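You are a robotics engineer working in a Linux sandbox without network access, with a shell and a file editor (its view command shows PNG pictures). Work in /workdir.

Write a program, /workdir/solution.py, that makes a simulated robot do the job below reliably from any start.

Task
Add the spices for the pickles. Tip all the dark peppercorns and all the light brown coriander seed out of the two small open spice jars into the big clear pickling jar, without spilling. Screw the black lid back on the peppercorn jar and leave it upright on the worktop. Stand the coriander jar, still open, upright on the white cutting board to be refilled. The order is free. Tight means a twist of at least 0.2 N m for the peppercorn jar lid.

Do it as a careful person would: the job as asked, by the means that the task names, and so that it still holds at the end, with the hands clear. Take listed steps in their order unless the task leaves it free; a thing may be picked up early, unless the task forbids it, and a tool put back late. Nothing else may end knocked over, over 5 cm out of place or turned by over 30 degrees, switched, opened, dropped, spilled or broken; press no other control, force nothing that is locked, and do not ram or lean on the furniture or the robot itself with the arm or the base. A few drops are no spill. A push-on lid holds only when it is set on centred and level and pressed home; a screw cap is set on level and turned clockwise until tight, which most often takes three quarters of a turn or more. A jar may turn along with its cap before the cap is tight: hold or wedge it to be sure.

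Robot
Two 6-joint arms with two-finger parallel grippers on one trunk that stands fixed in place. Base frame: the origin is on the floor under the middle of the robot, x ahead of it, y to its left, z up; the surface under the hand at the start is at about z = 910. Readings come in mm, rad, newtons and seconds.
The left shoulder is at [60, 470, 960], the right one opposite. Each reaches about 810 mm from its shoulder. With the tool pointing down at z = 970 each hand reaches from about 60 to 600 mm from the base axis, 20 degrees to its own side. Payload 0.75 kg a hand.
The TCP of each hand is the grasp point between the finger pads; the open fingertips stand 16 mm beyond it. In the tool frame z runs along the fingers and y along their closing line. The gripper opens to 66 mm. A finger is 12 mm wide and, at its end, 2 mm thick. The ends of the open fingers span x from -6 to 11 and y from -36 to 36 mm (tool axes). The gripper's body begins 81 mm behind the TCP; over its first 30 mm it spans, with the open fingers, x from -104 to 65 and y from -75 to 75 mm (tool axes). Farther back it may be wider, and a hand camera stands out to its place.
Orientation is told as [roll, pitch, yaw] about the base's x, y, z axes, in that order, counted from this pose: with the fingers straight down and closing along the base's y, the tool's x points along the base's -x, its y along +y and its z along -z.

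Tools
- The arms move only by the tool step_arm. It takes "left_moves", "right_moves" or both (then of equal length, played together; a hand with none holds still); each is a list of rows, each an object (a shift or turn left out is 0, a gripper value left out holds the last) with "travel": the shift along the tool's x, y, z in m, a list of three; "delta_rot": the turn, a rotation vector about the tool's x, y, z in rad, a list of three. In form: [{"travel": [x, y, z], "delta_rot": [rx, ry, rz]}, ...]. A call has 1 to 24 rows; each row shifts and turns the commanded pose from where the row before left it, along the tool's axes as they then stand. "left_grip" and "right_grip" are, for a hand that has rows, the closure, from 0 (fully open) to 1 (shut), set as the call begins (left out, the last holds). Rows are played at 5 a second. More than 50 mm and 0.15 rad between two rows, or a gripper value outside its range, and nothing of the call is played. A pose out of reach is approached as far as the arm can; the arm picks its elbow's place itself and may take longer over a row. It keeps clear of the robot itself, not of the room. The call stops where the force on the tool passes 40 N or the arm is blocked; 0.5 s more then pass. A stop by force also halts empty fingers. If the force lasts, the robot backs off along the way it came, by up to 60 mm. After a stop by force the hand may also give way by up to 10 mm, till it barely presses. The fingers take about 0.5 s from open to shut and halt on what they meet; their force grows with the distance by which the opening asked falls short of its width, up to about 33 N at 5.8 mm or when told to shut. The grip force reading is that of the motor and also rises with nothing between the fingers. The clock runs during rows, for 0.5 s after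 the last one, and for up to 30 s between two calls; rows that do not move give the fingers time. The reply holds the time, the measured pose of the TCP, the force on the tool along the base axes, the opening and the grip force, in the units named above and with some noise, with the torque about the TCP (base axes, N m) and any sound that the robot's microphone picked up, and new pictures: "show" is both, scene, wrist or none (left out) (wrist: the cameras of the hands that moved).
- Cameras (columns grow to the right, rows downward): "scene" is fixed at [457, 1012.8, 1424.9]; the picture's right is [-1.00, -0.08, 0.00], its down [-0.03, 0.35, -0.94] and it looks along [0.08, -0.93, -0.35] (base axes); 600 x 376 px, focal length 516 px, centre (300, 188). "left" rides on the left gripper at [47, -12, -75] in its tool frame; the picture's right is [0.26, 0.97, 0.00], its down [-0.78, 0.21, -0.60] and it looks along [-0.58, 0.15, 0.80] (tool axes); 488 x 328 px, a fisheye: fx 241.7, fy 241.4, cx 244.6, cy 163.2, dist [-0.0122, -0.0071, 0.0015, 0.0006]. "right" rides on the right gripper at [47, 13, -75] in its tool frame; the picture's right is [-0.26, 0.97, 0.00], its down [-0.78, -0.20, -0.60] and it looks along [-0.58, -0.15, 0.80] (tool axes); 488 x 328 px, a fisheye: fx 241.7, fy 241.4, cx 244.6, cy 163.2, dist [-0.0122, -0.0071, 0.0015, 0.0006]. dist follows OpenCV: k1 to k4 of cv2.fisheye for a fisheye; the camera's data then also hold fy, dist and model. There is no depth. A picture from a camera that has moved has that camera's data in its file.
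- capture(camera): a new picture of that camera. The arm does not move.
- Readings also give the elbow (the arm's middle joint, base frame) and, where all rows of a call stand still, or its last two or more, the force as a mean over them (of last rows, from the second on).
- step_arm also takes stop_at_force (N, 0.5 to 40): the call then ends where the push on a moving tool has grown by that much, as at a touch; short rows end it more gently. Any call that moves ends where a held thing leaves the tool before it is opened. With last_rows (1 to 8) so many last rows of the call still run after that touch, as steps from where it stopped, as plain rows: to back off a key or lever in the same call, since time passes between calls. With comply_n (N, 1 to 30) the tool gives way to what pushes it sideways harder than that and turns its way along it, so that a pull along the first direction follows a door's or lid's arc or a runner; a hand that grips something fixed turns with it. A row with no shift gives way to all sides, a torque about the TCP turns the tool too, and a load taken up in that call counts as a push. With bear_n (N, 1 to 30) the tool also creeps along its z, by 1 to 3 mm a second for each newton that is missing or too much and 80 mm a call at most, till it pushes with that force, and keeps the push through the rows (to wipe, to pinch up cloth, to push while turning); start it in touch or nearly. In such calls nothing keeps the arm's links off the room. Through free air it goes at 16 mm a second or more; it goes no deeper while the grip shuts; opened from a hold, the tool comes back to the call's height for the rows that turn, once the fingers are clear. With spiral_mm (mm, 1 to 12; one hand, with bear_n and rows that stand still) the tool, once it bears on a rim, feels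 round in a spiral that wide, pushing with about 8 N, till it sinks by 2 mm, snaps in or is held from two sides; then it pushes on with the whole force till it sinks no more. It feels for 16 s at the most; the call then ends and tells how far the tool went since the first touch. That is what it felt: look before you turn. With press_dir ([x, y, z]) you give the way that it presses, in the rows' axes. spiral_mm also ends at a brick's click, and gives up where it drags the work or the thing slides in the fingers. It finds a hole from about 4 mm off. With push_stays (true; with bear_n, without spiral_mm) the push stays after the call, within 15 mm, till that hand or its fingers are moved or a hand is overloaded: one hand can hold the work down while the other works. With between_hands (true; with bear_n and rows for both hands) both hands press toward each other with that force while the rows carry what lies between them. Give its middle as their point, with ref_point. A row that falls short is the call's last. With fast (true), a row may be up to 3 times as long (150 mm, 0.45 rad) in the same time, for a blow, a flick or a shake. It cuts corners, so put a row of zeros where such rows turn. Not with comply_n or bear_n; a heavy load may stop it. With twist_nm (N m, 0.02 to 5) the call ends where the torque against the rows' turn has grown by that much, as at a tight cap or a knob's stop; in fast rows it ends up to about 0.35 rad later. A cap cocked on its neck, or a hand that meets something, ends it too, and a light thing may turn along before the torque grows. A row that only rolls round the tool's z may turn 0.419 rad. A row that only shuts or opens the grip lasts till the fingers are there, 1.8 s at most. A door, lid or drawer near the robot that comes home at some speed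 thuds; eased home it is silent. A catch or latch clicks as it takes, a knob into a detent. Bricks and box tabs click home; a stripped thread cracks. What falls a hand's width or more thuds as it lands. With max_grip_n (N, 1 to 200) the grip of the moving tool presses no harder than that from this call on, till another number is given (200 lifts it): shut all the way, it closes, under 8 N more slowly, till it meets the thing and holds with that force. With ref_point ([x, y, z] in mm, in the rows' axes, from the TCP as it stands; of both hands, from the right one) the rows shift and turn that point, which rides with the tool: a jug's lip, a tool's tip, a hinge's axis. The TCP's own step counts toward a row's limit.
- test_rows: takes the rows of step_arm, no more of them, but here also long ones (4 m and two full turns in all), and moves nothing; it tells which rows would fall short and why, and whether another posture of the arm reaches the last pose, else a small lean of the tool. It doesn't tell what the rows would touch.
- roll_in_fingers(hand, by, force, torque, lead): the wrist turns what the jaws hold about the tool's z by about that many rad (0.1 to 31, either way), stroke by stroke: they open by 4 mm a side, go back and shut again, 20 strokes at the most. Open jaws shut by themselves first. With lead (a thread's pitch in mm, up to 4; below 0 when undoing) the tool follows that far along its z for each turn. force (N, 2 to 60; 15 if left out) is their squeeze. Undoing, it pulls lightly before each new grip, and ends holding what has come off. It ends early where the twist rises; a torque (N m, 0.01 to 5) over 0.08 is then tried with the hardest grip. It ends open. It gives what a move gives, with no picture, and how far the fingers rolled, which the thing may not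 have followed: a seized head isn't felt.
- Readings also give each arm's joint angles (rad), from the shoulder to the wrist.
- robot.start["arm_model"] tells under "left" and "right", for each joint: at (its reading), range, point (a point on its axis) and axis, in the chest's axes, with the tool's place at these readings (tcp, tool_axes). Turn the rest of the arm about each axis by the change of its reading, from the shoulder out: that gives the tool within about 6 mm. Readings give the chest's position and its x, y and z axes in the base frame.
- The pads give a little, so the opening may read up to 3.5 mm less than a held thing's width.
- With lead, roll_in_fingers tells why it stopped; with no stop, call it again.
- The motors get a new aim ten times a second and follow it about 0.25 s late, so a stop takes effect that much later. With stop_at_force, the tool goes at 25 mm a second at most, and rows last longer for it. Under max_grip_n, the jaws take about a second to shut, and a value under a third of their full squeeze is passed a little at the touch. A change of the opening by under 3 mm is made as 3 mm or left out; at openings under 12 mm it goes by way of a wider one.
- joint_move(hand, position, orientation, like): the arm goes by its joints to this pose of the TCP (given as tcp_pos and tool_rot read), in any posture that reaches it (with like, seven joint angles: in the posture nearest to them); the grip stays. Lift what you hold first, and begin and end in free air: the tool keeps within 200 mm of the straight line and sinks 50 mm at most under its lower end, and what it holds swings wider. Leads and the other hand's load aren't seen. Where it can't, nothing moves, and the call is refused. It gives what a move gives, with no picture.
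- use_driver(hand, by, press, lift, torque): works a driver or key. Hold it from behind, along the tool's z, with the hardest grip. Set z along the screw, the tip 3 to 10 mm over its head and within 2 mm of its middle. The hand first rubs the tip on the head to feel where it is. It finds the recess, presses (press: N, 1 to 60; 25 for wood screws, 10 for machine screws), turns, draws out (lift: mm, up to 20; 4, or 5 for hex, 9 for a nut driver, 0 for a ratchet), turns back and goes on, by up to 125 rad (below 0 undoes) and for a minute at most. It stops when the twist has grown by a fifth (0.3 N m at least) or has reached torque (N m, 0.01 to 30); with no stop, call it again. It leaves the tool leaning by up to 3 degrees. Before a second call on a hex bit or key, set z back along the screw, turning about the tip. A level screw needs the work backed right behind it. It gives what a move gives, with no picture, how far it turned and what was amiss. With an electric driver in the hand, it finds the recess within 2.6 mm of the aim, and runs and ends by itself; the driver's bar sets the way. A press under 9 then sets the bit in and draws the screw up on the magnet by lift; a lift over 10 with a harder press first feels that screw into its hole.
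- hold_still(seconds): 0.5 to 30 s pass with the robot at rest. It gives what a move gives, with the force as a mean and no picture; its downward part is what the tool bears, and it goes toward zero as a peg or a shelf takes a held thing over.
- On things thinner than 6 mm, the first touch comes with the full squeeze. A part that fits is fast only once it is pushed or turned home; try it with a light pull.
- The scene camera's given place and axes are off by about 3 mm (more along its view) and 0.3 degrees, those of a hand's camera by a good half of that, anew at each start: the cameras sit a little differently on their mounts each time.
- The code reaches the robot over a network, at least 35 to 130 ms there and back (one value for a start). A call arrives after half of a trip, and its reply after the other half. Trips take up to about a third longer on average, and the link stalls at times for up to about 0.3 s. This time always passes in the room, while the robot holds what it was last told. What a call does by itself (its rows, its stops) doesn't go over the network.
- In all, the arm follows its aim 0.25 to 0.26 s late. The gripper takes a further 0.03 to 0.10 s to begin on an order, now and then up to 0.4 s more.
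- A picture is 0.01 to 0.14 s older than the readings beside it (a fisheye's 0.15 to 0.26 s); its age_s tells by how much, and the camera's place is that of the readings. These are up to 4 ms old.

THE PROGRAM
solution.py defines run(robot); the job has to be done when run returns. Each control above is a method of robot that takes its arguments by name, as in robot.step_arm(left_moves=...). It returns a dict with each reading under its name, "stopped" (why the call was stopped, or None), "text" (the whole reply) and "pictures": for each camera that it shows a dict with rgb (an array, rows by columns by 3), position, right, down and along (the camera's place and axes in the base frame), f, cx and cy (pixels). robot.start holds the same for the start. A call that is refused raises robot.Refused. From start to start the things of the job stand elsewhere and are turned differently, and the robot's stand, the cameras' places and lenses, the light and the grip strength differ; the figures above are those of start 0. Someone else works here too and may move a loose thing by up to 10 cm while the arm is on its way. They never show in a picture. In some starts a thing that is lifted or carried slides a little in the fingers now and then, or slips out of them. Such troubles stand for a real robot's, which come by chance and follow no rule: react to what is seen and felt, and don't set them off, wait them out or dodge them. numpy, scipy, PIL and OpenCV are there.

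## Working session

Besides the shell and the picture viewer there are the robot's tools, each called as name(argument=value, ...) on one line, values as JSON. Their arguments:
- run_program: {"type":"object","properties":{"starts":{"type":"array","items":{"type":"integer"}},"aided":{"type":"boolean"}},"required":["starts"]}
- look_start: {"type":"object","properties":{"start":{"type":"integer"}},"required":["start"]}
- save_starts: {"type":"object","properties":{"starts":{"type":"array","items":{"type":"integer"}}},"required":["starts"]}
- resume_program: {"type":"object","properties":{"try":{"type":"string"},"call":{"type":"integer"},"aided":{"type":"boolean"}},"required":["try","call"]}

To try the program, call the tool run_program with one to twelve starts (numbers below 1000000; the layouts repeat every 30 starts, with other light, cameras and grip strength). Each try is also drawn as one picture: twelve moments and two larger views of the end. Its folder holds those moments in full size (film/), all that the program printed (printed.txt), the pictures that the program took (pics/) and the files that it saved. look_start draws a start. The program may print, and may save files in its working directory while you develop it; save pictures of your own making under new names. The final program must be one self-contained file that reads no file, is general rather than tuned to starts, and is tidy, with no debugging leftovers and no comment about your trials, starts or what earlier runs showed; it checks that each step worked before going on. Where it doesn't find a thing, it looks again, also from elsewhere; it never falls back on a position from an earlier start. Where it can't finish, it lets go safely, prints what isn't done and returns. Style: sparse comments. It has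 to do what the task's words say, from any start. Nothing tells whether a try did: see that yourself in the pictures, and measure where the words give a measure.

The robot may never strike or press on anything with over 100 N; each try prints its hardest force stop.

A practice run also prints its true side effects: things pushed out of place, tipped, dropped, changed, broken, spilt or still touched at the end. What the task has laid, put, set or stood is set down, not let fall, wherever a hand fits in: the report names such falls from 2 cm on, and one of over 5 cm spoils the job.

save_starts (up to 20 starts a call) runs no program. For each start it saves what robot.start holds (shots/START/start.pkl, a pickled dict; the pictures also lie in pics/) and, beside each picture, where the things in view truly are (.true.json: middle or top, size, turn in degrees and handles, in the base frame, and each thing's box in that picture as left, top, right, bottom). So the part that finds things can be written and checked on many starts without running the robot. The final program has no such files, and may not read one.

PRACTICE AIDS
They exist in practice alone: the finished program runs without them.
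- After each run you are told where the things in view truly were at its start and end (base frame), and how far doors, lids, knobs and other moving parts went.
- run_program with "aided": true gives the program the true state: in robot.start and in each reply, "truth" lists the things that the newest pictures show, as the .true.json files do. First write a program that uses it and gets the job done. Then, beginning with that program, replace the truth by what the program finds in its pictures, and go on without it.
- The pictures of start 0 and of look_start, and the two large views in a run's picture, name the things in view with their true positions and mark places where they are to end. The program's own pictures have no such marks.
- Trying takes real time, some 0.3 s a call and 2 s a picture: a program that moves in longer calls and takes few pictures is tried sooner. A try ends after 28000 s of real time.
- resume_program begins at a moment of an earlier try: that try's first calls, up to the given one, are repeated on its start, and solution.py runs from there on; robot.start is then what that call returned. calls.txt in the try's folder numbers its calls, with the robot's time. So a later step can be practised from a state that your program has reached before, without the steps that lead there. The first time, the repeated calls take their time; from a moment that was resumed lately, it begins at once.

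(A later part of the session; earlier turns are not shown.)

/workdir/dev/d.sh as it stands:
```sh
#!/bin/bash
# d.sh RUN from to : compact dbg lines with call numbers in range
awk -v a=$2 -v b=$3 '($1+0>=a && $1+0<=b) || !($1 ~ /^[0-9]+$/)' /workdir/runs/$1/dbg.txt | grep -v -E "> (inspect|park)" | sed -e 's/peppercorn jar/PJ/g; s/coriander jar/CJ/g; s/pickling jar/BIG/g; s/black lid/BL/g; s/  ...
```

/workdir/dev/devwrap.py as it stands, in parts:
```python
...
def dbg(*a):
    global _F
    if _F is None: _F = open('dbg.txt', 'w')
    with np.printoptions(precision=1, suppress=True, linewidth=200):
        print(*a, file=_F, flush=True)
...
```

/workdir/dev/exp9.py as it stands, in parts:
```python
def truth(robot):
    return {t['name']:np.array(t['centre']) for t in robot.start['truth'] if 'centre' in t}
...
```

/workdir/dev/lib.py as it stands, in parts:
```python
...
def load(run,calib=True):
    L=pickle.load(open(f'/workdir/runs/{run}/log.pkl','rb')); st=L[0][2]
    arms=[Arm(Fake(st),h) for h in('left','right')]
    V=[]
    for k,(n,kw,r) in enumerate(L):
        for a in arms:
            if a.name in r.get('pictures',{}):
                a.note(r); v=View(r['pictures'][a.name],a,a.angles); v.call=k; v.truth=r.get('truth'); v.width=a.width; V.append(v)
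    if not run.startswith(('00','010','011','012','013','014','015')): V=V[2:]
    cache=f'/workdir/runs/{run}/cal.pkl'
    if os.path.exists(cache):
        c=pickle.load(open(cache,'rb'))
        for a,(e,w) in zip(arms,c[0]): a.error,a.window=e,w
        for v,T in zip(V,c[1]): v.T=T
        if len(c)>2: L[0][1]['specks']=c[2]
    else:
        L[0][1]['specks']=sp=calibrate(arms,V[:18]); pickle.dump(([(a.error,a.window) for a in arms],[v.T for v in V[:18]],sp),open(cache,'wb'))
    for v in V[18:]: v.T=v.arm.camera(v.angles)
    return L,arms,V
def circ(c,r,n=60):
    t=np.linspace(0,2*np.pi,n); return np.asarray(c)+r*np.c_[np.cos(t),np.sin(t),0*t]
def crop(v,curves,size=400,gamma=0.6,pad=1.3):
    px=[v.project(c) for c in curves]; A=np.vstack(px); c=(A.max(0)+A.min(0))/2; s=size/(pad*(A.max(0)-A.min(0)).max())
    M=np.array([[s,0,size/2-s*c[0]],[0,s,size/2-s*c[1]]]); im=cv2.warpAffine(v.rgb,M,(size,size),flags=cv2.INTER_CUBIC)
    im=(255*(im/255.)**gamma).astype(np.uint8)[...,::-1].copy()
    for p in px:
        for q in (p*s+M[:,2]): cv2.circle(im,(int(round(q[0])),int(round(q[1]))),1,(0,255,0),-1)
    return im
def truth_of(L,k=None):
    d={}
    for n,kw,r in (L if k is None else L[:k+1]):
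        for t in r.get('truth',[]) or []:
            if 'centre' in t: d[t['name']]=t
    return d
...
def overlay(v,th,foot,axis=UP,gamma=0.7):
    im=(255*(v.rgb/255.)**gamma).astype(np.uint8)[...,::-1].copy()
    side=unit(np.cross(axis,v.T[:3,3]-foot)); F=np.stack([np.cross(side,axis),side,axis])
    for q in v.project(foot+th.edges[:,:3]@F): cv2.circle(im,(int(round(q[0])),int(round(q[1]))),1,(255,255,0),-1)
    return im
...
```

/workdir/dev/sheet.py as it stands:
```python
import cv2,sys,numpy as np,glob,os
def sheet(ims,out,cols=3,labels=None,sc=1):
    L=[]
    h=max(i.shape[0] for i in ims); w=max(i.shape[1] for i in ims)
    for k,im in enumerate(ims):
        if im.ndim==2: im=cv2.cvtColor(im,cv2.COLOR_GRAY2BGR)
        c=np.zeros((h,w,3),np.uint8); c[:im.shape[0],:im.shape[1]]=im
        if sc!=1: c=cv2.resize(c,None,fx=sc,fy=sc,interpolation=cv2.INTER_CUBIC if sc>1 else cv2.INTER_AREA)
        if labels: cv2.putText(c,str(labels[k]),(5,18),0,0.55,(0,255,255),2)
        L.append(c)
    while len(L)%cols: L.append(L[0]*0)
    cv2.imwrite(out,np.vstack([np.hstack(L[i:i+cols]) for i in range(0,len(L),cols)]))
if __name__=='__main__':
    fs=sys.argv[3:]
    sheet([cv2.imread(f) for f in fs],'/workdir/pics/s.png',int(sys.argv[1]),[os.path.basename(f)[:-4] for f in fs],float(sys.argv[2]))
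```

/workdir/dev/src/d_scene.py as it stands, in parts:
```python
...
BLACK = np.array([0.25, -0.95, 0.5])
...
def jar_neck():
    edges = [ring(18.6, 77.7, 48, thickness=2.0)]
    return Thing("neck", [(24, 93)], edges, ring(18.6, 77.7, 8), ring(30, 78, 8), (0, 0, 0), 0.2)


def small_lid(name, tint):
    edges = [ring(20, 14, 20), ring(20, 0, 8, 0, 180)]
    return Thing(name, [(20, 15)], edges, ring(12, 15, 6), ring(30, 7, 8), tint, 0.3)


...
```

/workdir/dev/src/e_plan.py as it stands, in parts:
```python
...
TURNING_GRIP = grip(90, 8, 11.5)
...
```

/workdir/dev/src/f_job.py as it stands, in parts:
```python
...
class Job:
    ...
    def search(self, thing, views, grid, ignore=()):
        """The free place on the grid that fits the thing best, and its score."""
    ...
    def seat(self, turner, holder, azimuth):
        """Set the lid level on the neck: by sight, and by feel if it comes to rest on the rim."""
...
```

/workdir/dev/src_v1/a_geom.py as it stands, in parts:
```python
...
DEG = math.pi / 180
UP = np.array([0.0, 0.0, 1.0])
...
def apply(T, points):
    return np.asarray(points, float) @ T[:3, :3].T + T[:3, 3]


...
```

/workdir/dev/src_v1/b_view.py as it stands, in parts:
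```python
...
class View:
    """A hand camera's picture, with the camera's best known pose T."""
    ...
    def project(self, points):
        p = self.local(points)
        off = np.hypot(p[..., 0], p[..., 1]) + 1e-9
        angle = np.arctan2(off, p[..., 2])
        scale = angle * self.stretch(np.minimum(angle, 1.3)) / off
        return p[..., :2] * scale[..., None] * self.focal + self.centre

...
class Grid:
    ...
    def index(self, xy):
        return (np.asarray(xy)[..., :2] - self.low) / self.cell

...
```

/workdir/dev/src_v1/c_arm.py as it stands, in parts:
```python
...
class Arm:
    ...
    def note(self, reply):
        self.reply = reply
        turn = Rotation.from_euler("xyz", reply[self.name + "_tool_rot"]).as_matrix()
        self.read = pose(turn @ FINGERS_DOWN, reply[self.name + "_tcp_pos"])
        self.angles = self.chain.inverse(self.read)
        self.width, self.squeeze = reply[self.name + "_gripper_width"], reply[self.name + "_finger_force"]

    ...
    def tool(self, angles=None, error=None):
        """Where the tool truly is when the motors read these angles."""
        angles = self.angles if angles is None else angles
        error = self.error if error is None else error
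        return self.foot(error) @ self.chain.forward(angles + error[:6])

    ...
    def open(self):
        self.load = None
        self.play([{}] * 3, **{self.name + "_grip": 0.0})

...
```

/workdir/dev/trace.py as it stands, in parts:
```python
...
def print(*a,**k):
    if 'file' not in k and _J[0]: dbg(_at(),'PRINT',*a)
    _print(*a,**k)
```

run_program(starts=[0,1,2,5,7,8,10,11,13,17,25,27], aided=true)

```text
start 0: the program ran to its end; ended at 423 s after 266 calls; force stops 0; side effects: none; picture: runs/021_start0/film.png
truly, at the start (base frame, mm): peppercorn jar middle [492.0, 271.0, 956.0], turned 98.0 degrees; pickling jar middle [494.0, 95.0, 1005.0], turned -160.0 degrees; coriander jar middle [398.0, -175.0, 956.0], turned -99.0 degrees; peppercorn jar lid middle [380.0, 170.0, 917.0], turned -90.0 degrees; pickling cucumber middle [610.0, -287.0, 934.0], turned -132.0 degrees; top drawer middle [509.0, 478.0, 784.0], slid to 0.0 (shut 0.0, open 475.0); jar lid middle [650.0, 390.0, 916.0], turned -90.0 degrees
truly, at the end (base frame, mm): peppercorn jar middle [329.0, 51.0, 956.0], turned 101.0 degrees; pickling jar middle [494.0, 95.0, 1005.0], turned -160.0 degrees; coriander jar middle [398.0, -175.0, 956.0], turned -99.0 degrees; pickling cucumber middle [610.0, -287.0, 934.0], turned -132.0 degrees; jar lid middle [650.0, 390.0, 916.0], turned -90.0 degrees
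truly, parts that move: top drawer slides from 0 (shut) to 475 (open) mm: 0 at the start, 0 to 0 on the way, 0 at the end; kitchen scale tare button slides from 0 (shut) to 2 (open) mm: -0 at the start, -0 to -0 on the way, -0 at the end

start 1: the program ran to its end; ended at 421 s after 261 calls; force stops 0; side effects: pepper jar is still touched; pepper jar/cap is still touched; picture: runs/021_start1/film.png
truly, at the start (base frame, mm): peppercorn jar middle [438.0, 269.0, 956.0], turned 65.0 degrees; pickling jar middle [408.0, 15.0, 1005.0], turned -177.0 degrees; coriander jar middle [374.0, -153.0, 956.0], turned 25.0 degrees; cutting board top [649.0, -360.0, 920.0], turned -90.0 degrees; pickling cucumber middle [560.0, -337.0, 934.0], turned -132.0 degrees; kitchen scale tare button middle [574.0, 565.0, 929.0], slid to -0.0 (shut 0.0, open 2.0); pickling cucumber middle [536.0, -239.0, 935.0], turned -112.0 degrees; jar lid middle [600.0, 340.0, 916.0], turned -90.0 degrees; pickling cucumber middle [567.0, -255.0, 934.0], turned -113.0 degrees; peppercorn jar lid middle [330.0, 120.0, 917.0], turned -90.0 degrees; cutting board middle [649.0, -379.0, 915.0], turned -89.0 degrees; pickling cucumber middle [661.0, -361.0, 935.0], turned -174.0 degrees
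truly, at the end (base frame, mm): peppercorn jar middle [247.0, 109.0, 957.0], turned 37.0 degrees; pickling jar middle [408.0, 15.0, 1005.0], turned -177.0 degrees; peppercorn jar lid middle [246.0, 106.0, 1002.0], turned -91.0 degrees; paper towel middle [613.0, -106.0, 910.0], its own corners [[511.0, -38.0, 910.0], [497.0, -147.0, 910.0], [715.0, -173.0, 910.0], [729.0, -64.0, 910.0]], 100% lying open; jar lid middle [600.0, 340.0, 916.0], turned -90.0 degrees; top drawer middle [459.0, 428.0, 784.0], slid to 0.0 (shut 0.0, open 475.0)
truly, parts that move: kitchen scale tare button slides from 0 (shut) to 2 (open) mm: -0 at the start, -0 to -0 on the way, -0 at the end; top drawer slides from 0 (shut) to 475 (open) mm: 0 at the start, 0 to 0 on the way, 0 at the end; second drawer slides from 0 (shut) to 475 (open) mm: 0 at the start, 0 to 0 on the way, 0 at the end
Trouble: a hand has lost its grip while the lid was turned
EXC RuntimeError('dev time limit')

start 2: the program ran to its end; ended at 424 s after 266 calls; force stops 0; side effects: none; picture: runs/021_start2/film.png
truly, at the start (base frame, mm): peppercorn jar middle [428.0, 315.0, 956.0], turned 157.0 degrees; pickling jar middle [504.0, 76.0, 1005.0], turned 25.0 degrees; coriander jar middle [366.0, -132.0, 956.0], turned -22.0 degrees; cutting board top [699.0, -310.0, 920.0], turned -90.0 degrees; peppercorn jar lid middle [380.0, 170.0, 917.0], turned -90.0 degrees; pickling cucumber middle [610.0, -287.0, 934.0], turned -132.0 degrees; top drawer middle [509.0, 478.0, 784.0], slid to 0.0 (shut 0.0, open 475.0); jar lid middle [650.0, 390.0, 916.0], turned -90.0 degrees
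truly, at the end (base frame, mm): peppercorn jar middle [308.0, 107.0, 956.0], turned 179.0 degrees; pickling jar middle [504.0, 76.0, 1005.0], turned 25.0 degrees; coriander jar middle [366.0, -132.0, 956.0], turned -22.0 degrees; cutting board top [699.0, -310.0, 920.0], turned -90.0 degrees; peppercorn jar lid middle [308.0, 107.0, 999.0], turned 173.0 degrees; coriander jar lid middle [355.0, -30.0, 917.0], turned -90.0 degrees; pickling cucumber middle [586.0, -189.0, 935.0], turned -112.0 degrees; pickling cucumber middle [617.0, -205.0, 934.0], turned -113.0 degrees; paper towel middle [663.0, -56.0, 910.0], its own corners [[561.0, 12.0, 910.0], [547.0, -97.0, 910.0], [765.0, -123.0, 910.0], [779.0, -14.0, 910.0]], 100% lying open; paper towel roll middle [691.0, -81.0, 945.0], turned 177.0 degrees; pickling cucumber middle [610.0, -287.0, 934.0], turned -132.0 degrees; top drawer middle [509.0, 478.0, 784.0], slid to 0.0 (shut 0.0, open 475.0); jar lid middle [650.0, 390.0, 916.0], turned -90.0 degrees
truly, parts that move: top drawer slides from 0 (shut) to 475 (open) mm: 0 at the start, 0 to 0 on the way, 0 at the end; kitchen scale tare button slides from 0 (shut) to 2 (open) mm: -0 at the start, -0 to -0 on the way, -0 at the end; second drawer slides from 0 (shut) to 475 (open) mm: 0 at the start, 0 to 0 on the way, 0 at the end
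Trouble: a hand has lost its grip while the lid was turned
EXC RuntimeError('dev time limit')

start 5: the program ran to its end; ended at 431 s after 236 calls; force stops 1, the hardest at 48 N; side effects: pepper jar is still touched; pepper jar/cap is still touched; picture: runs/021_start5/film.png
truly, at the start (base frame, mm): peppercorn jar middle [500.0, 226.0, 956.0], turned 37.0 degrees; pickling jar middle [519.0, 62.0, 1005.0], turned 91.0 degrees; coriander jar middle [487.0, -173.0, 956.0], turned 34.0 degrees; cutting board top [749.0, -260.0, 920.0], turned -90.0 degrees; peppercorn jar lid middle [430.0, 220.0, 917.0], turned -90.0 degrees
truly, at the end (base frame, mm): peppercorn jar middle [349.0, 156.0, 957.0], turned 29.0 degrees; pickling jar middle [519.0, 62.0, 1005.0], turned 91.0 degrees; coriander jar middle [487.0, -173.0, 956.0], turned 34.0 degrees; peppercorn jar lid middle [354.0, 147.0, 1010.0], turned -66.0 degrees; coriander jar lid middle [405.0, 20.0, 917.0], turned -90.0 degrees; paper towel middle [713.0, -6.0, 910.0], its own corners [[611.0, 62.0, 910.0], [597.0, -47.0, 910.0], [815.0, -73.0, 910.0], [829.0, 36.0, 910.0]], 100% lying open; pickling cucumber middle [636.0, -139.0, 935.0], turned -112.0 degrees; paper towel roll middle [741.0, -31.0, 945.0], turned 177.0 degrees; pickling cucumber middle [667.0, -155.0, 934.0], turned -113.0 degrees
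truly, parts that move: top drawer slides from 0 (shut) to 475 (open) mm: 0 at the start, 0 to 0 on the way, 0 at the end; second drawer slides from 0 (shut) to 475 (open) mm: 0 at the start, 0 to 0 on the way, 0 at the end; kitchen scale tare button slides from 0 (shut) to 2 (open) mm: -0 at the start, -0 to -0 on the way, -0 at the end
Trouble: the peppercorn jar has slipped out of the fingers
Trouble: the lid does not go onto the neck
Trouble: stopped in row 16 (left hand): the force on the tool passed its limit at 48 N (the readings are from after the stop); the commanded pose is now the measured one
EXC RuntimeError('dev time limit')

start 7: the program ran to its end; ended at 425 s after 238 calls; force stops 0; side effects: none; picture: runs/021_start7/film.png
truly, at the start (base frame, mm): peppercorn jar middle [464.0, 227.0, 956.0], turned 138.0 degrees; pickling jar middle [468.0, 33.0, 1005.0], turned 85.0 degrees; coriander jar middle [441.0, -121.0, 956.0], turned 159.0 degrees; cutting board top [699.0, -310.0, 920.0], turned -90.0 degrees; peppercorn jar lid middle [380.0, 170.0, 917.0], turned -90.0 degrees; pickling cucumber middle [610.0, -287.0, 934.0], turned -132.0 degrees; top drawer middle [509.0, 478.0, 784.0], slid to 0.0 (shut 0.0, open 475.0); jar lid middle [650.0, 390.0, 916.0], turned -90.0 degrees
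truly, at the end (base frame, mm): peppercorn jar middle [315.0, 230.0, 956.0], turned 95.0 degrees; pickling jar middle [468.0, 33.0, 1005.0], turned 85.0 degrees; peppercorn jar lid middle [315.0, 230.0, 999.0], turned -46.0 degrees; jar lid middle [650.0, 390.0, 916.0], turned -90.0 degrees
truly, parts that move: top drawer slides from 0 (shut) to 475 (open) mm: 0 at the start, 0 to 0 on the way, 0 at the end; kitchen scale tare button slides from 0 (shut) to 2 (open) mm: -0 at the start, -0 to -0 on the way, -0 at the end; second drawer slides from 0 (shut) to 475 (open) mm: 0 at the start, 0 to 0 on the way, 0 at the end
Trouble: the peppercorn jar has slipped out of the fingers
Trouble: a hand has lost its grip while the lid was turned
EXC RuntimeError('dev time limit')

start 8: the program ran to its end; ended at 361 s after 196 calls; force stops 0; side effects: none; picture: runs/021_start8/film.png
truly, at the start (base frame, mm): peppercorn jar middle [435.0, 218.0, 956.0], turned -70.0 degrees; pickling jar middle [420.0, 54.0, 1005.0], turned -177.0 degrees; coriander jar middle [377.0, -95.0, 956.0], turned 158.0 degrees; peppercorn jar lid middle [330.0, 220.0, 917.0], turned -90.0 degrees; jar lid middle [600.0, 440.0, 916.0], turned -90.0 degrees; kitchen scale tare button middle [574.0, 665.0, 929.0], slid to -0.0 (shut 0.0, open 2.0); pickling cucumber middle [560.0, -237.0, 934.0], turned -132.0 degrees
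truly, at the end (base frame, mm): peppercorn jar middle [250.0, 122.0, 956.0], turned -66.0 degrees; pickling jar middle [420.0, 54.0, 1005.0], turned -177.0 degrees; coriander jar middle [377.0, -95.0, 956.0], turned 158.0 degrees; peppercorn jar lid middle [250.0, 122.0, 999.0], turned 110.0 degrees; pickling cucumber middle [560.0, -237.0, 934.0], turned -132.0 degrees
truly, parts that move: kitchen scale tare button slides from 0 (shut) to 2 (open) mm: -0 at the start, -0 to -0 on the way, -0 at the end; wall cupboard light button slides from 0 (shut) to 2 (open) mm: -0 at the start, -0 to -0 on the way, -0 at the end; top drawer slides from 0 (shut) to 475 (open) mm: 0 at the start, 0 to 0 on the way, 0 at the end; second drawer slides from 0 (shut) to 475 (open) mm: 0 at the start, 0 to 0 on the way, 0 at the end

start 10: the program ran to its end; ended at 366 s after 213 calls; force stops 0; side effects: none; picture: runs/021_start10/film.png
truly, at the start (base frame, mm): peppercorn jar middle [547.0, 301.0, 956.0], turned -65.0 degrees; pickling jar middle [558.0, 56.0, 1005.0], turned -86.0 degrees; coriander jar middle [452.0, -210.0, 956.0], turned 138.0 degrees; cutting board top [749.0, -360.0, 920.0], turned -90.0 degrees; peppercorn jar lid middle [430.0, 120.0, 917.0], turned -90.0 degrees; pickling cucumber middle [660.0, -337.0, 934.0], turned -132.0 degrees
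truly, at the end (base frame, mm): peppercorn jar middle [354.0, 76.0, 956.0], turned -32.0 degrees; pickling jar middle [558.0, 56.0, 1005.0], turned -86.0 degrees; coriander jar middle [452.0, -210.0, 956.0], turned 138.0 degrees; cutting board top [749.0, -360.0, 920.0], turned -90.0 degrees; peppercorn jar lid middle [354.0, 76.0, 999.0], turned -50.0 degrees; pickling cucumber middle [660.0, -337.0, 934.0], turned -132.0 degrees
truly, parts that move: top drawer slides from 0 (shut) to 475 (open) mm: 0 at the start, 0 to 0 on the way, 0 at the end; second drawer slides from 0 (shut) to 475 (open) mm: 0 at the start, 0 to 0 on the way, 0 at the end

start 11: the program ran to its end; ended at 321 s after 175 calls; force stops 0; side effects: none; picture: runs/021_start11/film.png
truly, at the start (base frame, mm): peppercorn jar middle [399.0, 165.0, 956.0], turned -6.0 degrees; pickling jar middle [417.0, -16.0, 1005.0], turned 6.0 degrees; coriander jar middle [402.0, -236.0, 956.0], turned 133.0 degrees; cutting board top [649.0, -360.0, 920.0], turned -90.0 degrees; pickling cucumber middle [560.0, -337.0, 934.0], turned -132.0 degrees; kitchen scale tare button middle [574.0, 565.0, 929.0], slid to -0.0 (shut 0.0, open 2.0); pickling cucumber middle [536.0, -239.0, 935.0], turned -112.0 degrees; jar lid middle [600.0, 340.0, 916.0], turned -90.0 degrees; pickling cucumber middle [567.0, -255.0, 934.0], turned -113.0 degrees; peppercorn jar lid middle [330.0, 120.0, 917.0], turned -90.0 degrees; cutting board middle [649.0, -379.0, 915.0], turned -89.0 degrees; pickling cucumber middle [661.0, -361.0, 935.0], turned -174.0 degrees
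truly, at the end (base frame, mm): peppercorn jar middle [397.0, 161.0, 956.0], turned -18.0 degrees; pickling jar middle [417.0, -16.0, 1005.0], turned 6.0 degrees; coriander jar middle [402.0, -236.0, 956.0], turned 133.0 degrees; cutting board top [649.0, -360.0, 920.0], turned -90.0 degrees; peppercorn jar lid middle [397.0, 161.0, 999.0], turned -118.0 degrees; pickling cucumber middle [560.0, -337.0, 934.0], turned -132.0 degrees; pickling cucumber middle [536.0, -239.0, 935.0], turned -112.0 degrees; jar lid middle [600.0, 340.0, 916.0], turned -90.0 degrees; pickling cucumber middle [567.0, -255.0, 934.0], turned -113.0 degrees; cutting board middle [649.0, -379.0, 915.0], turned -89.0 degrees; pickling cucumber middle [661.0, -361.0, 935.0], turned -174.0 degrees
truly, parts that move: kitchen scale tare button slides from 0 (shut) to 2 (open) mm: -0 at the start, -0 to -0 on the way, -0 at the end; top drawer slides from 0 (shut) to 475 (open) mm: 0 at the start, 0 to 0 on the way, 0 at the end

start 13: the program ran to its end; ended at 355 s after 210 calls; force stops 0; side effects: none; picture: runs/021_start13/film.png
truly, at the start (base frame, mm): peppercorn jar middle [465.0, 179.0, 956.0], turned -11.0 degrees; pickling jar middle [454.0, 17.0, 1005.0], turned -10.0 degrees; coriander jar middle [350.0, -199.0, 956.0], turned 31.0 degrees; cutting board top [649.0, -360.0, 920.0], turned -90.0 degrees; kitchen scale tare button middle [574.0, 565.0, 929.0], slid to -0.0 (shut 0.0, open 2.0); pickling cucumber middle [560.0, -337.0, 934.0], turned -132.0 degrees; jar lid middle [600.0, 340.0, 916.0], turned -90.0 degrees; pickling cucumber middle [567.0, -255.0, 934.0], turned -113.0 degrees; peppercorn jar lid middle [330.0, 120.0, 917.0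], turned -90.0 degrees; cutting board middle [649.0, -379.0, 915.0], turned -89.0 degrees; pickling cucumber middle [661.0, -361.0, 935.0], turned -174.0 degrees
truly, at the end (base frame, mm): peppercorn jar middle [243.0, 103.0, 956.0], turned -35.0 degrees; pickling jar middle [454.0, 17.0, 1005.0], turned -10.0 degrees; coriander jar middle [350.0, -199.0, 956.0], turned 31.0 degrees; cutting board top [649.0, -360.0, 920.0], turned -90.0 degrees; pickling cucumber middle [560.0, -337.0, 934.0], turned -132.0 degrees; peppercorn jar lid middle [243.0, 103.0, 999.0], turned 124.0 degrees; jar lid middle [600.0, 340.0, 916.0], turned -90.0 degrees; pickling cucumber middle [567.0, -255.0, 934.0], turned -113.0 degrees; cutting board middle [649.0, -379.0, 915.0], turned -89.0 degrees; pickling cucumber middle [661.0, -361.0, 935.0], turned -174.0 degrees
truly, parts that move: kitchen scale tare button slides from 0 (shut) to 2 (open) mm: -0 at the start, -0 to -0 on the way, -0 at the end; top drawer slides from 0 (shut) to 475 (open) mm: 0 at the start, 0 to 0 on the way, 0 at the end; second drawer slides from 0 (shut) to 475 (open) mm: 0 at the start, 0 to 0 on the way, 0 at the end

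start 17: the program ran to its end; ended at 369 s after 228 calls; force stops 0; side effects: none; picture: runs/021_start17/film.png
truly, at the start (base frame, mm): peppercorn jar middle [385.0, 232.0, 956.0], turned 14.0 degrees; pickling jar middle [460.0, 0.0, 1005.0], turned 87.0 degrees; coriander jar middle [407.0, -206.0, 956.0], turned -150.0 degrees; cutting board top [699.0, -310.0, 920.0], turned -90.0 degrees; peppercorn jar lid middle [380.0, 170.0, 917.0], turned -90.0 degrees; pickling cucumber middle [610.0, -287.0, 934.0], turned -132.0 degrees; top drawer middle [509.0, 478.0, 784.0], slid to 0.0 (shut 0.0, open 475.0); jar lid middle [650.0, 390.0, 916.0], turned -90.0 degrees
truly, at the end (base frame, mm): peppercorn jar middle [385.0, 233.0, 956.0], turned 13.0 degrees; pickling jar middle [460.0, 0.0, 1005.0], turned 87.0 degrees; coriander jar middle [407.0, -206.0, 956.0], turned -150.0 degrees; cutting board top [699.0, -310.0, 920.0], turned -90.0 degrees; peppercorn jar lid middle [385.0, 233.0, 999.0], turned 96.0 degrees; pickling cucumber middle [610.0, -287.0, 934.0], turned -132.0 degrees; jar lid middle [650.0, 390.0, 916.0], turned -90.0 degrees
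truly, parts that move: top drawer slides from 0 (shut) to 475 (open) mm: 0 at the start, 0 to 0 on the way, 0 at the end; kitchen scale tare button slides from 0 (shut) to 2 (open) mm: -0 at the start, -0 to -0 on the way, -0 at the end

start 25: the program ran to its end; ended at 358 s after 200 calls; force stops 0; side effects: none; picture: runs/021_start25/film.png
truly, at the start (base frame, mm): peppercorn jar middle [434.0, 288.0, 956.0], turned 169.0 degrees; pickling jar middle [505.0, 40.0, 1005.0], turned 71.0 degrees; coriander jar middle [415.0, -228.0, 956.0], turned -26.0 degrees; cutting board top [699.0, -360.0, 920.0], turned -90.0 degrees; pickling cucumber middle [610.0, -337.0, 934.0], turned -132.0 degrees; pickling cucumber middle [586.0, -239.0, 935.0], turned -112.0 degrees; top drawer middle [509.0, 428.0, 784.0], slid to 0.0 (shut 0.0, open 475.0); peppercorn jar lid middle [380.0, 120.0, 917.0], turned -90.0 degrees; jar lid middle [650.0, 340.0, 916.0], turned -90.0 degrees; pickling cucumber middle [617.0, -255.0, 934.0], turned -113.0 degrees
truly, at the end (base frame, mm): peppercorn jar middle [316.0, 67.0, 956.0], turned 148.0 degrees; pickling jar middle [505.0, 40.0, 1005.0], turned 71.0 degrees; coriander jar middle [415.0, -228.0, 956.0], turned -26.0 degrees; cutting board top [699.0, -360.0, 920.0], turned -90.0 degrees; pickling cucumber middle [610.0, -337.0, 934.0], turned -132.0 degrees; pickling cucumber middle [586.0, -239.0, 935.0], turned -112.0 degrees; peppercorn jar lid middle [316.0, 67.0, 999.0], turned -112.0 degrees; jar lid middle [650.0, 340.0, 916.0], turned -90.0 degrees; pickling cucumber middle [617.0, -255.0, 934.0], turned -113.0 degrees
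truly, parts that move: top drawer slides from 0 (shut) to 475 (open) mm: 0 at the start, 0 to 0 on the way, 0 at the end; kitchen scale tare button slides from 0 (shut) to 2 (open) mm: -0 at the start, -0 to -0 on the way, -0 at the end; second drawer slides from 0 (shut) to 475 (open) mm: 0 at the start, 0 to 0 on the way, 0 at the end

start 27: the program ran to its end; ended at 421 s after 231 calls; force stops 0; side effects: none; picture: runs/021_start27/film.png
truly, at the start (base frame, mm): peppercorn jar middle [482.0, 268.0, 956.0], turned -119.0 degrees; pickling jar middle [509.0, -50.0, 1005.0], turned 98.0 degrees; coriander jar middle [559.0, -202.0, 956.0], turned -98.0 degrees; cutting board top [749.0, -360.0, 920.0], turned -90.0 degrees; peppercorn jar lid middle [430.0, 120.0, 917.0], turned -90.0 degrees; pickling cucumber middle [660.0, -337.0, 934.0], turned -132.0 degrees
truly, at the end (base frame, mm): peppercorn jar middle [376.0, 187.0, 956.0], turned -129.0 degrees; pickling jar middle [509.0, -50.0, 1005.0], turned 98.0 degrees; coriander jar middle [559.0, -202.0, 956.0], turned -98.0 degrees; cutting board top [749.0, -360.0, 920.0], turned -90.0 degrees
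truly, parts that move: top drawer slides from 0 (shut) to 475 (open) mm: 0 at the start, 0 to 0 on the way, 0 at the end; second drawer slides from 0 (shut) to 475 (open) mm: 0 at the start, 0 to 0 on the way, 0 at the end; kitchen scale tare button slides from 0 (shut) to 2 (open) mm: -0 at the start, -0 to -0 on the way, -0 at the end
Trouble: a hand has lost its grip while the lid was turned
Trouble: a hand has lost its grip while the lid was turned
Trouble: the lid is not where it was thought to be
Trouble: the black lid is not seen where it was
EXC RuntimeError('dev time limit')
```

```bash
cd /workdir/dev && cat > capsum.py <<'E'
import pickle,sys,re,numpy as np
for run in sys.argv[1:]:
    L=pickle.load(open(f'/workdir/runs/{run}/log.pkl','rb')); D=open(f'/workdir/runs/{run}/dbg.txt').read().split('\n')
    ev=[(int(l.split()[0]),l) for l in D if re.search('> (seat|screw|release|park)|search neck|PRINT',l)]
    def tr(i):
        T={t['name']:t for t in L[i][2].get('truth',[]) or []}; return T.get('peppercorn jar'),T.get('peppercorn jar lid')
    print('==',run)
    for n,(c,l) in enumerate(ev):
        e=ev[n+1][0] if n+1<len(ev) else len(L)-1
        if 'neck' in l:
            s=l.split()[6]; h=[x for x in D if '> seat' in x][0].split()[4]
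            looks=[i for i in range(c+1,e+1) if 'show' in L[i][1]][:3]; o=[]
            for i in looks:
                j,d=tr(i)
                o.append('(%d,%d,z%d,t%d)'%(*(np.array(d['centre'])-j['centre'])[:2],d['centre'][2],d['tilt']) if j and d else '?')
            print(' ',c,'neck',s,*o,'spiral' if any('spiral_mm' in L[i][1] for i in range(c,e+1)) else '')
        if 'screw' in l:
            h=l.split()[4]; g='right' if h=='left' else 'left'; out=''; first=True
            for i in range(c+1,e+1):
                k,r=L[i][1:]
                if k.get(h+'_grip')==0:
                    j,d=tr(i); out+=' |open hw%.0f %s\n   '%(r[g+'_gripper_width'],'rel%d z%d t%d jt%d'%((d['yaw']-j['yaw'])%360,d['centre'][2],d['tilt'],j['tilt']) if j and d else '')
                elif h+'_moves' in k and r[h+'_gripper_width']<50 and h+'_grip' not in k: out+=' %d'%(100*r[h+'_ft_torque'][2])
            print(' ',c,out.rstrip(),'END w %.1f f %.0f hw %.1f hf %.0f'%tuple(L[e][2][a+b] for a in(h,g) for b in('_gripper_width','_finger_force')))
        if 'PRINT' in l: print(' ',l[:90])
E
python3 capsum.py 021_start{0,1,2,5,7,8,10,11,13,17,25,27}
```

```text
== 021_start0
  125 neck 0.29 (-2,-3,z1018,t0) (-2,-2,z1011,t1) (0,1,z1004,t8) spiral
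  147 neck 0.31 (2,1,z1017,t7) (1,2,z1013,t7) (1,1,z1004,t9) spiral
  156  5 0 2 4 4 9 8 7 8 10 3 4 11 8 8 9 |open hw46 rel243 z1002 t0 jt0
    3 4 13 5 8 9 14 4 8 4 8 9 6 8 7 7 |open hw46 rel118 z1002 t0 jt0
    3 9 9 10 10 8 5 8 11 7 4 8 9 5 6 7 |open hw46 rel354 z1000 t1 jt1
    9 16 30 40 43 |open hw46 rel324 z999 t0 jt0
    41 41 |open hw46 rel320 z999 t1 jt1 END w 66.0 f 0 hw 46.2 hf 30
== 021_start1
  125 neck 0.32 (1,-3,z1021,t0) (1,-3,z1010,t1) (1,-6,z1004,t28) spiral
  138  3 10 11 13 4 9 10 7 8 16 14 17 11 16 15 21 28 20 22 20 21 21 |open hw46 rel122 z1006 t33 jt2
    9 13 13 14 15 15 END w 33.8 f 29 hw 46.0 hf 30
  179 302s PRINT Trouble: a hand has lost its grip while the lid was turned
  218  11 8 4 5 5 17 5 23 12 10 7 19 14 11 12 24 23 8 12 20 15 8 |open hw46 rel276 z1003 t4 jt4
    13 7 17 10 17 14 END w 39.5 f 31 hw 46.0 hf 32
  261 421s PRINT EXC RuntimeError('dev time limit')
== 021_start2
  98 neck 0.31 (2,-1,z1021,t0) (2,-3,z1010,t1) (0,-3,z1004,t22) spiral
  111  10 9 10 14 11 7 9 11 11 9 15 10 11 12 17 14 13 11 17 14 8 10 |open hw46 rel279 z1002 t0 jt0
    7 10 10 11 12 13 15 14 11 11 11 11 10 13 11 15 8 12 8 7 12 9 |open hw46 rel110 z1001 t2 jt2
    11 12 10 12 13 13 12 13 15 13 16 20 31 41 44 |open hw46 rel4 z1000 t1 jt1
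    28 11 END w 32.6 f 30 hw 45.9 hf 32
  206 325s PRINT Trouble: a hand has lost its grip while the lid was turned
  235  44 48 66 |open hw46 rel354 z999 t0 jt0
    74 80 |open hw46 rel354 z999 t1 jt1 END w 66.0 f 0 hw 45.9 hf 33
  266 424s PRINT EXC RuntimeError('dev time limit')
== 021_start5
  54 133s PRINT Trouble: the peppercorn jar has slipped out of the fingers
  122 neck 0.28 (-1,1,z1013,t0) (0,0,z1002,t0) (-12,28,z1053,t1) 
  133 neck 0.24 (-3,2,z1012,t1) (-2,0,z1010,t1) (0,0,z1002,t0) spiral
  150 neck 0.26 (-2,4,z1011,t2) (-2,2,z1010,t1) (1,-1,z1002,t1) spiral
  164 neck does 
  164 302s PRINT Trouble: the lid does not go onto the neck
  168 314s PRINT Trouble: stopped in row 16 (left hand): the force on the tool passed its li
  225 neck 0.22 (6,-8,z1018,t0) (6,-8,z1010,t1) spiral
  236 431s PRINT EXC RuntimeError('dev time limit')
== 021_start7
  57 140s PRINT Trouble: the peppercorn jar has slipped out of the fingers
  135 neck 0.26 (-2,6,z1011,t2) (-2,5,z1004,t30) (1,6,z1005,t29) spiral
  153 neck 0.29 (-1,2,z1021,t29) (1,-1,z1013,t8) (1,0,z1002,t1) spiral
  166  10 8 11 7 7 7 5 10 9 6 8 7 1 4 4 3 1 5 7 8 5 5 |open hw46 rel311 z1000 t1 jt1
    14 7 8 11 10 6 7 12 12 21 28 45 44 |open hw46 rel219 z999 t0 jt0
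    30 27 END w 33.6 f 30 hw 45.8 hf 31
  224 388s PRINT Trouble: a hand has lost its grip while the lid was turned
  238 425s PRINT EXC RuntimeError('dev time limit')
== 021_start8
  96 neck 0.28 (2,-3,z1015,t1) (2,-3,z1010,t1) (0,-9,z1008,t16) spiral
  111 neck 0.27 (-1,5,z1012,t7) (-1,5,z1004,t27) (1,0,z1002,t1) spiral
  124  11 7 14 12 14 9 13 12 10 14 9 8 10 13 11 12 9 11 5 9 16 14 |open hw48 rel275 z1001 t0 jt0
    10 11 12 10 12 11 9 10 19 22 34 37 48 50 |open hw47 rel177 z1000 t1 jt1
    44 48 |open hw48 rel176 z999 t1 jt1 END w 66.1 f 0 hw 47.5 hf 22
== 021_start10
  132 neck 0.26 (1,-2,z1019,t0) (2,-3,z1011,t1) (-1,0,z1002,t1) spiral
  145  11 11 5 7 8 8 5 10 6 6 9 6 0 12 7 13 7 8 5 6 7 13 |open hw46 rel79 z1000 t1 jt1
    9 8 12 8 11 5 4 12 13 14 32 39 44 |open hw46 rel346 z1000 t1 jt1
    45 47 |open hw46 rel342 z999 t1 jt1 END w 66.1 f 0 hw 46.1 hf 32
== 021_start11
  92 neck 0.28 (-2,0,z1018,t1) (-2,-1,z1010,t2) (-1,0,z1002,t1) spiral
  105  4 3 2 5 8 4 10 9 13 8 6 13 13 3 8 10 6 14 10 10 6 3 |open hw47 rel0 z1000 t0 jt0
    11 8 9 9 7 4 14 9 10 17 30 36 48 66 |open hw47 rel260 z999 t0 jt0
    60 34 39 44 |open hw46 rel260 z999 t1 jt1 END w 65.9 f 0 hw 45.6 hf 17
== 021_start13
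  101 neck 0.31 (1,-2,z1014,t4) (0,-2,z1006,t15) 
  112  4 13 13 12 11 14 11 11 22 22 12 21 23 18 19 18 8 15 12 13 4 15 |open hw47 rel65 z1002 t1 jt1
    8 14 12 7 17 13 16 14 15 15 16 12 10 6 10 11 11 10 14 10 6 4 |open hw47 rel253 z1000 t2 jt2
    10 9 18 15 13 15 18 20 20 16 27 41 48 |open hw47 rel167 z999 t1 jt1
    35 47 52 |open hw47 rel159 z999 t1 jt1 END w 65.9 f 0 hw 46.8 hf 24
== 021_start17
  95 neck 0.29 (-3,-3,z1017,t1) (-2,-5,z1011,t1) (3,-7,z1008,t11) spiral
  112 neck 0.26 (-2,-2,z1016,t13) (-2,-3,z1012,t11) (0,-2,z1004,t11) spiral
  125  8 5 3 7 7 3 5 12 7 3 12 1 3 7 5 6 9 10 5 10 7 7 |open hw46 rel350 z1002 t0 jt0
    9 3 6 3 4 5 8 5 4 3 3 5 6 7 9 10 8 8 7 6 9 10 |open hw46 rel178 z1000 t0 jt0
    7 4 0 6 3 2 5 5 8 16 26 40 41 |open hw46 rel86 z999 t0 jt0
    41 44 |open hw46 rel83 z999 t0 jt0 END w 65.9 f 0 hw 45.8 hf 33
== 021_start25
  123 neck 0.28 (2,-1,z1016,t1) (1,-1,z1011,t0) (0,-1,z1002,t0) spiral
  132  14 11 10 10 7 4 9 2 4 9 7 2 7 8 7 7 9 8 9 3 9 4 |open hw46 rel196 z1000 t1 jt1
    4 6 9 7 3 5 7 9 6 15 24 41 49 |open hw46 rel104 z1000 t0 jt0
    43 48 |open hw46 rel101 z999 t0 jt0 END w 66.0 f 0 hw 45.9 hf 33
== 021_start27
  126 neck 0.23 (0,-5,z1020,t1) (0,-3,z1010,t1) (2,-5,z1004,t29) spiral
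  134  8 9 9 8 11 10 10 17 15 19 16 18 21 23 19 10 22 9 9 3 8 11 |open hw47 rel90 z1005 t29 jt0
    10 END w 31.2 f 28 hw 46.8 hf 27
  168 291s PRINT Trouble: a hand has lost its grip while the lid was turned
  196  8 END w 32.8 f 26 hw 47.2 hf 28
  204 356s PRINT Trouble: a hand has lost its grip while the lid was turned
  220 394s PRINT Trouble: the lid is not where it was thought to be
  230 419s PRINT Trouble: the black lid is not seen where it was
  231 420s PRINT EXC RuntimeError('dev time limit')
```

```bash
cd /workdir/dev && cat > mkseat.py <<'E'
# cache views around seating, one run per process
exec(open('lib.py').read())
import re
run=sys.argv[1]; L,arms,V=load(run); D=open(f'/workdir/runs/{run}/dbg.txt').read().split('\n'); out=[]
def pack(v):
    r=L[v.call][2]; return dict(pic=r['pictures'][v.arm.name],T=v.T,tool=v.arm.tool(v.angles),window=v.arm.window,name=v.arm.name,call=v.call,width=v.width,truth=truth_of(L,v.call),tools={a.name:(a.note(r),a.tool())[1] for a in arms})
for l in D:
    if 'search neck' in l:
        c=int(l.split()[0]); foot=np.array(re.search(r'\[([^\]]*)\]',l).group(1).split(),float)
        k=[i for i,v in enumerate(V) if v.call==c][0]
        grip=[v for v in V[:k] if v.arm is V[k].arm and v.width<50 and v.arm.tool(v.angles)[2,3]<940][-1]; g=V.index(grip)
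        out.append(dict(run=run,foot=foot,views=[pack(v) for v in V[k:k+3]],grip=[pack(V[g-1]),pack(grip)]))
pickle.dump(out,open(f'/workdir/runs/{run}/seat.pkl','wb'))
E
cat >> lib.py <<'E'
def unpack(d):
    class A: window=d['window']; name=d['name']; camera=staticmethod(lambda a:d['T'])
    v=View(d['pic'],A,None); v.__dict__.update({k:d[k] for k in d if k not in('pic','window','name')}); return v
E
export OMP_NUM_THREADS=1 OPENBLAS_NUM_THREADS=1; time (echo 021_start{0,1,2,5,7,8,10,11,13,17,25,27} | xargs -n1 -P2 python3 mkseat.py); ./d.sh 021_start5 110 150; ./d.sh 021_start7 120 136
```

```text
111 230s glance BL 0.54 [-2.4 1.5 0.8] err [0.4 2.8] 
115 234s glance BL 0.49 [-2.3 1.6 0.8] err [0.5 2.9] 
119 238s > seat left right 1.973965793712115
122 242s refit BL 0.17 foot [2. 0. -6.5] 0.0 err [0.9 0.1 4.4] tilt 0/1 w 38.9
122 242s search neck 1 8 0.28 [362.5 150.3] err [-0.5 1.3] 
133 254s refit BL 0.20 foot [0. 0. -0.5] 0.0 err [1.5 0.7 5.1] tilt 0/1 w 38.5
133 254s search neck 1 8 0.24 [360.7 150.] err [-1.3 1.] tilt 1
141 261s unsettled [-0. 1.5 -0.7]
145 274s FEEL left 5 stopped in row 4 (left hand): it sank and bears again, or is held from two sides; the comm [] F [-8.3, 9.1, -7.2] Mz 0.07 0.08 tc
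150 280s refit BL 0.21 foot [0.5 0. -1.] 0.0 err [1. -0.5 6.] tilt 0/2 w 38.5
150 280s search neck 1 8 0.26 [362.1 151.5] err [-0.9 2.5] 
feel:489 < play:496 < look:531 < seat:1278 < cap:1244 < attempt:1377 < _do:1439 < run:1394 < run:1474 RuntimeError('dev time limit')
125 256s glance BL 0.51 [-2.1 1.9 1.6] err [-1.3 3.3] 
129 260s > seat left right 2.0229616838695925
135 274s refit BL 0.19 foot [6. 0. -6.] 0.0 err [0.9 -1.6 7.8] tilt 0/3 w 39.0
135 274s search neck 1 8 0.26 [313.2 233.7] err [-0.8 4.7] tilt 1
feel:489 < play:496 < travel:1043 < take:1059 < cap:1238 < attempt:1377 < _do:1439 < run:1394 < run:1474 RuntimeError('dev time limit')
real	2m37.097s
user	3m40.168s
sys	0m14.042s
```

```bash
cd /workdir/dev && cat > t35.py <<'E'
exec(open('lib.py').read())
S=sum([pickle.load(open(f,'rb')) for f in sorted(glob.glob('/workdir/runs/021*/seat.pkl'))],[])
lid=small_lid('l',BLACK); neck=jar_neck(); ims=[]
for s in S:
    if (s['run'][9:],s['views'][0]['call']) in [('7',135),('5',122),('8',96),('27',126),('11',92),('0',125)]:
        v=unpack(s['views'][0]); im=overlay(v,lid,(v.tool@TURNING_GRIP)[:3,3],gamma=0.6)
        for q in v.project(circ(s['foot']+77.7*UP,18.6,24)): cv2.circle(im,(int(round(q[0])),int(round(q[1]))),1,(0,0,255),-1)
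        ims.append(im[60:,100:400])
sheet(ims,'/workdir/pics/s.png',3,sc=2)
E
python3 t35.py
```

```text
(no output)
```

View /workdir/pics/s.png

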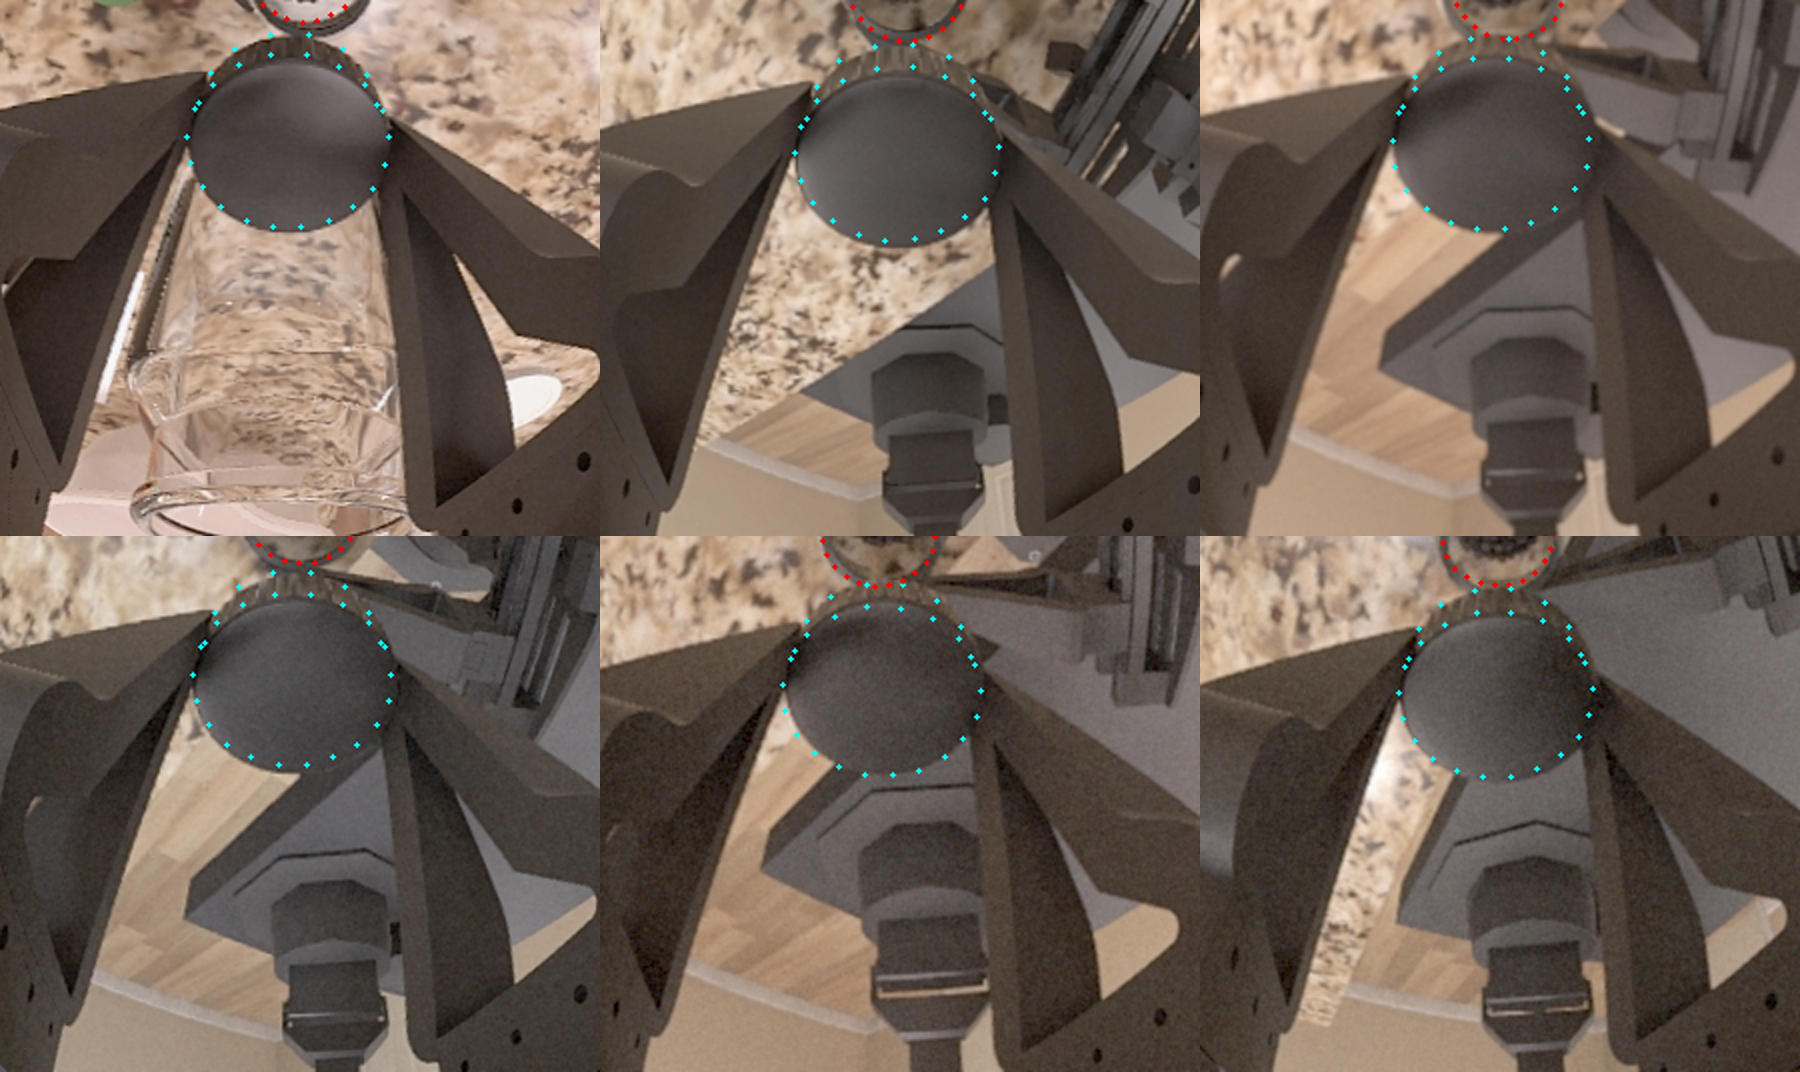

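```bash
cd /workdir/dev && cat > t35.py <<'E'
exec(open('lib.py').read())
S=sum([pickle.load(open(f,'rb')) for f in sorted(glob.glob('/workdir/runs/021*/seat.pkl'))],[])
lid=small_lid('l',BLACK); neck=jar_neck(); ims=[]
for s in S:
    v=unpack(s['views'][0]); T=v.truth; l=T['peppercorn jar lid']; j=T['peppercorn jar']
    c=apply(v.tool@TURNING_GRIP,7.5*UP); rel=np.array(j['centre'])-l['centre']
    e=(s['foot']-c-rel)*[1,1,0]
    v2=unpack(s['views'][1]); c2=apply(v2.tool@TURNING_GRIP,7.5*UP); l2=v2.truth['peppercorn jar lid']['centre']
    print(s['run'][9:],v.call,'tilt',l['tilt'],'err in tool xy',(e@v.tool[:3,:3])[:2],'z err %.1f'%(c[2]-l['centre'][2]),'move err',((c2-c)-(np.array(l2)-l['centre']))@v.tool[:3,:3],'tooltilt',v.tool[:2,2]/DEG)
    if len(ims)<15: ims.append(crop(v,[circ(s['foot']+77.7*UP,18.6,16)],size=300,gamma=0.7,pad=1.8))
sheet(ims,'/workdir/pics/s.png',5)
E
python3 t35.py
```

```text
0 125 tilt 0 err in tool xy [ 2.68 -2.25] z err 0.8 move err [ 0.82  0.58 -0.34] tooltilt [ 0.19 -0.09]
0 147 tilt 7 err in tool xy [-4.01  1.54] z err 0.6 move err [-0.12  0.49 -0.25] tooltilt [ 0.12 -0.1 ]
1 125 tilt 1 err in tool xy [ 1.82 -0.89] z err -2.9 move err [ 0.49 -0.61  0.91] tooltilt [0.25 0.06]
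10 132 tilt 1 err in tool xy [ 2.86 -0.4 ] z err -0.7 move err [-0.3   0.14 -1.04] tooltilt [-0.22 -0.27]
11 92 tilt 1 err in tool xy [-2.3   1.78] z err -1.5 move err [-0.02  0.36 -0.01] tooltilt [-0.38 -0.04]
13 101 tilt 4 err in tool xy [3.1  0.23] z err 2.3 move err [0.57 0.17 0.33] tooltilt [-0.45  0.16]
17 95 tilt 1 err in tool xy [-2.79  2.45] z err -3.7 move err [ 0.29 -0.69  0.07] tooltilt [-0.09 -0.31]
17 112 tilt 13 err in tool xy [-3.79  1.36] z err -5.2 move err [ 0.24 -0.69  0.11] tooltilt [-0.19  0.39]
2 98 tilt 0 err in tool xy [-3.13 -1.68] z err 0.3 move err [-0.3   0.03  0.11] tooltilt [-0.19  0.4 ]
25 123 tilt 1 err in tool xy [ 0.09 -1.62] z err 0.1 move err [-0.5   0.42 -0.11] tooltilt [0.09 0.12]
27 126 tilt 1 err in tool xy [3.59 2.6 ] z err -1.8 move err [-0.16  0.13  0.2 ] tooltilt [0.13 0.06]
5 122 tilt 1 err in tool xy [0.28 0.84] z err -2.2 move err [-0.64 -0.2  -0.07] tooltilt [ 0.44 -0.19]
5 133 tilt 1 err in tool xy [0.61 2.51] z err -1.9 move err [0.21 0.46 0.14] tooltilt [0.23 0.32]
5 150 tilt 2 err in tool xy [-1.04  0.56] z err -2.0 move err [-0.21 -0.33  0.03] tooltilt [-0.02  0.06]
5 225 tilt 0 err in tool xy [10.12 -1.01] z err -0.6 move err [-0.19  0.37  0.35] tooltilt [-0.05  0.15]
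7 135 tilt 3 err in tool xy [-0.46 -1.2 ] z err 1.8 move err [-0.27 -0.11  0.62] tooltilt [0.1  0.16]
7 153 tilt 28 err in tool xy [-0.21 -1.57] z err -1.4 move err [0.31 0.2  0.18] tooltilt [-0.27  0.02]
8 96 tilt 0 err in tool xy [ 3.59 -1.48] z err -1.7 move err [-0.24 -0.26 -0.34] tooltilt [0.18 0.03]
8 111 tilt 21 err in tool xy [-0.49  1.19] z err -3.8 move err [0.85 0.15 0.13] tooltilt [-0.23  0.23]
```

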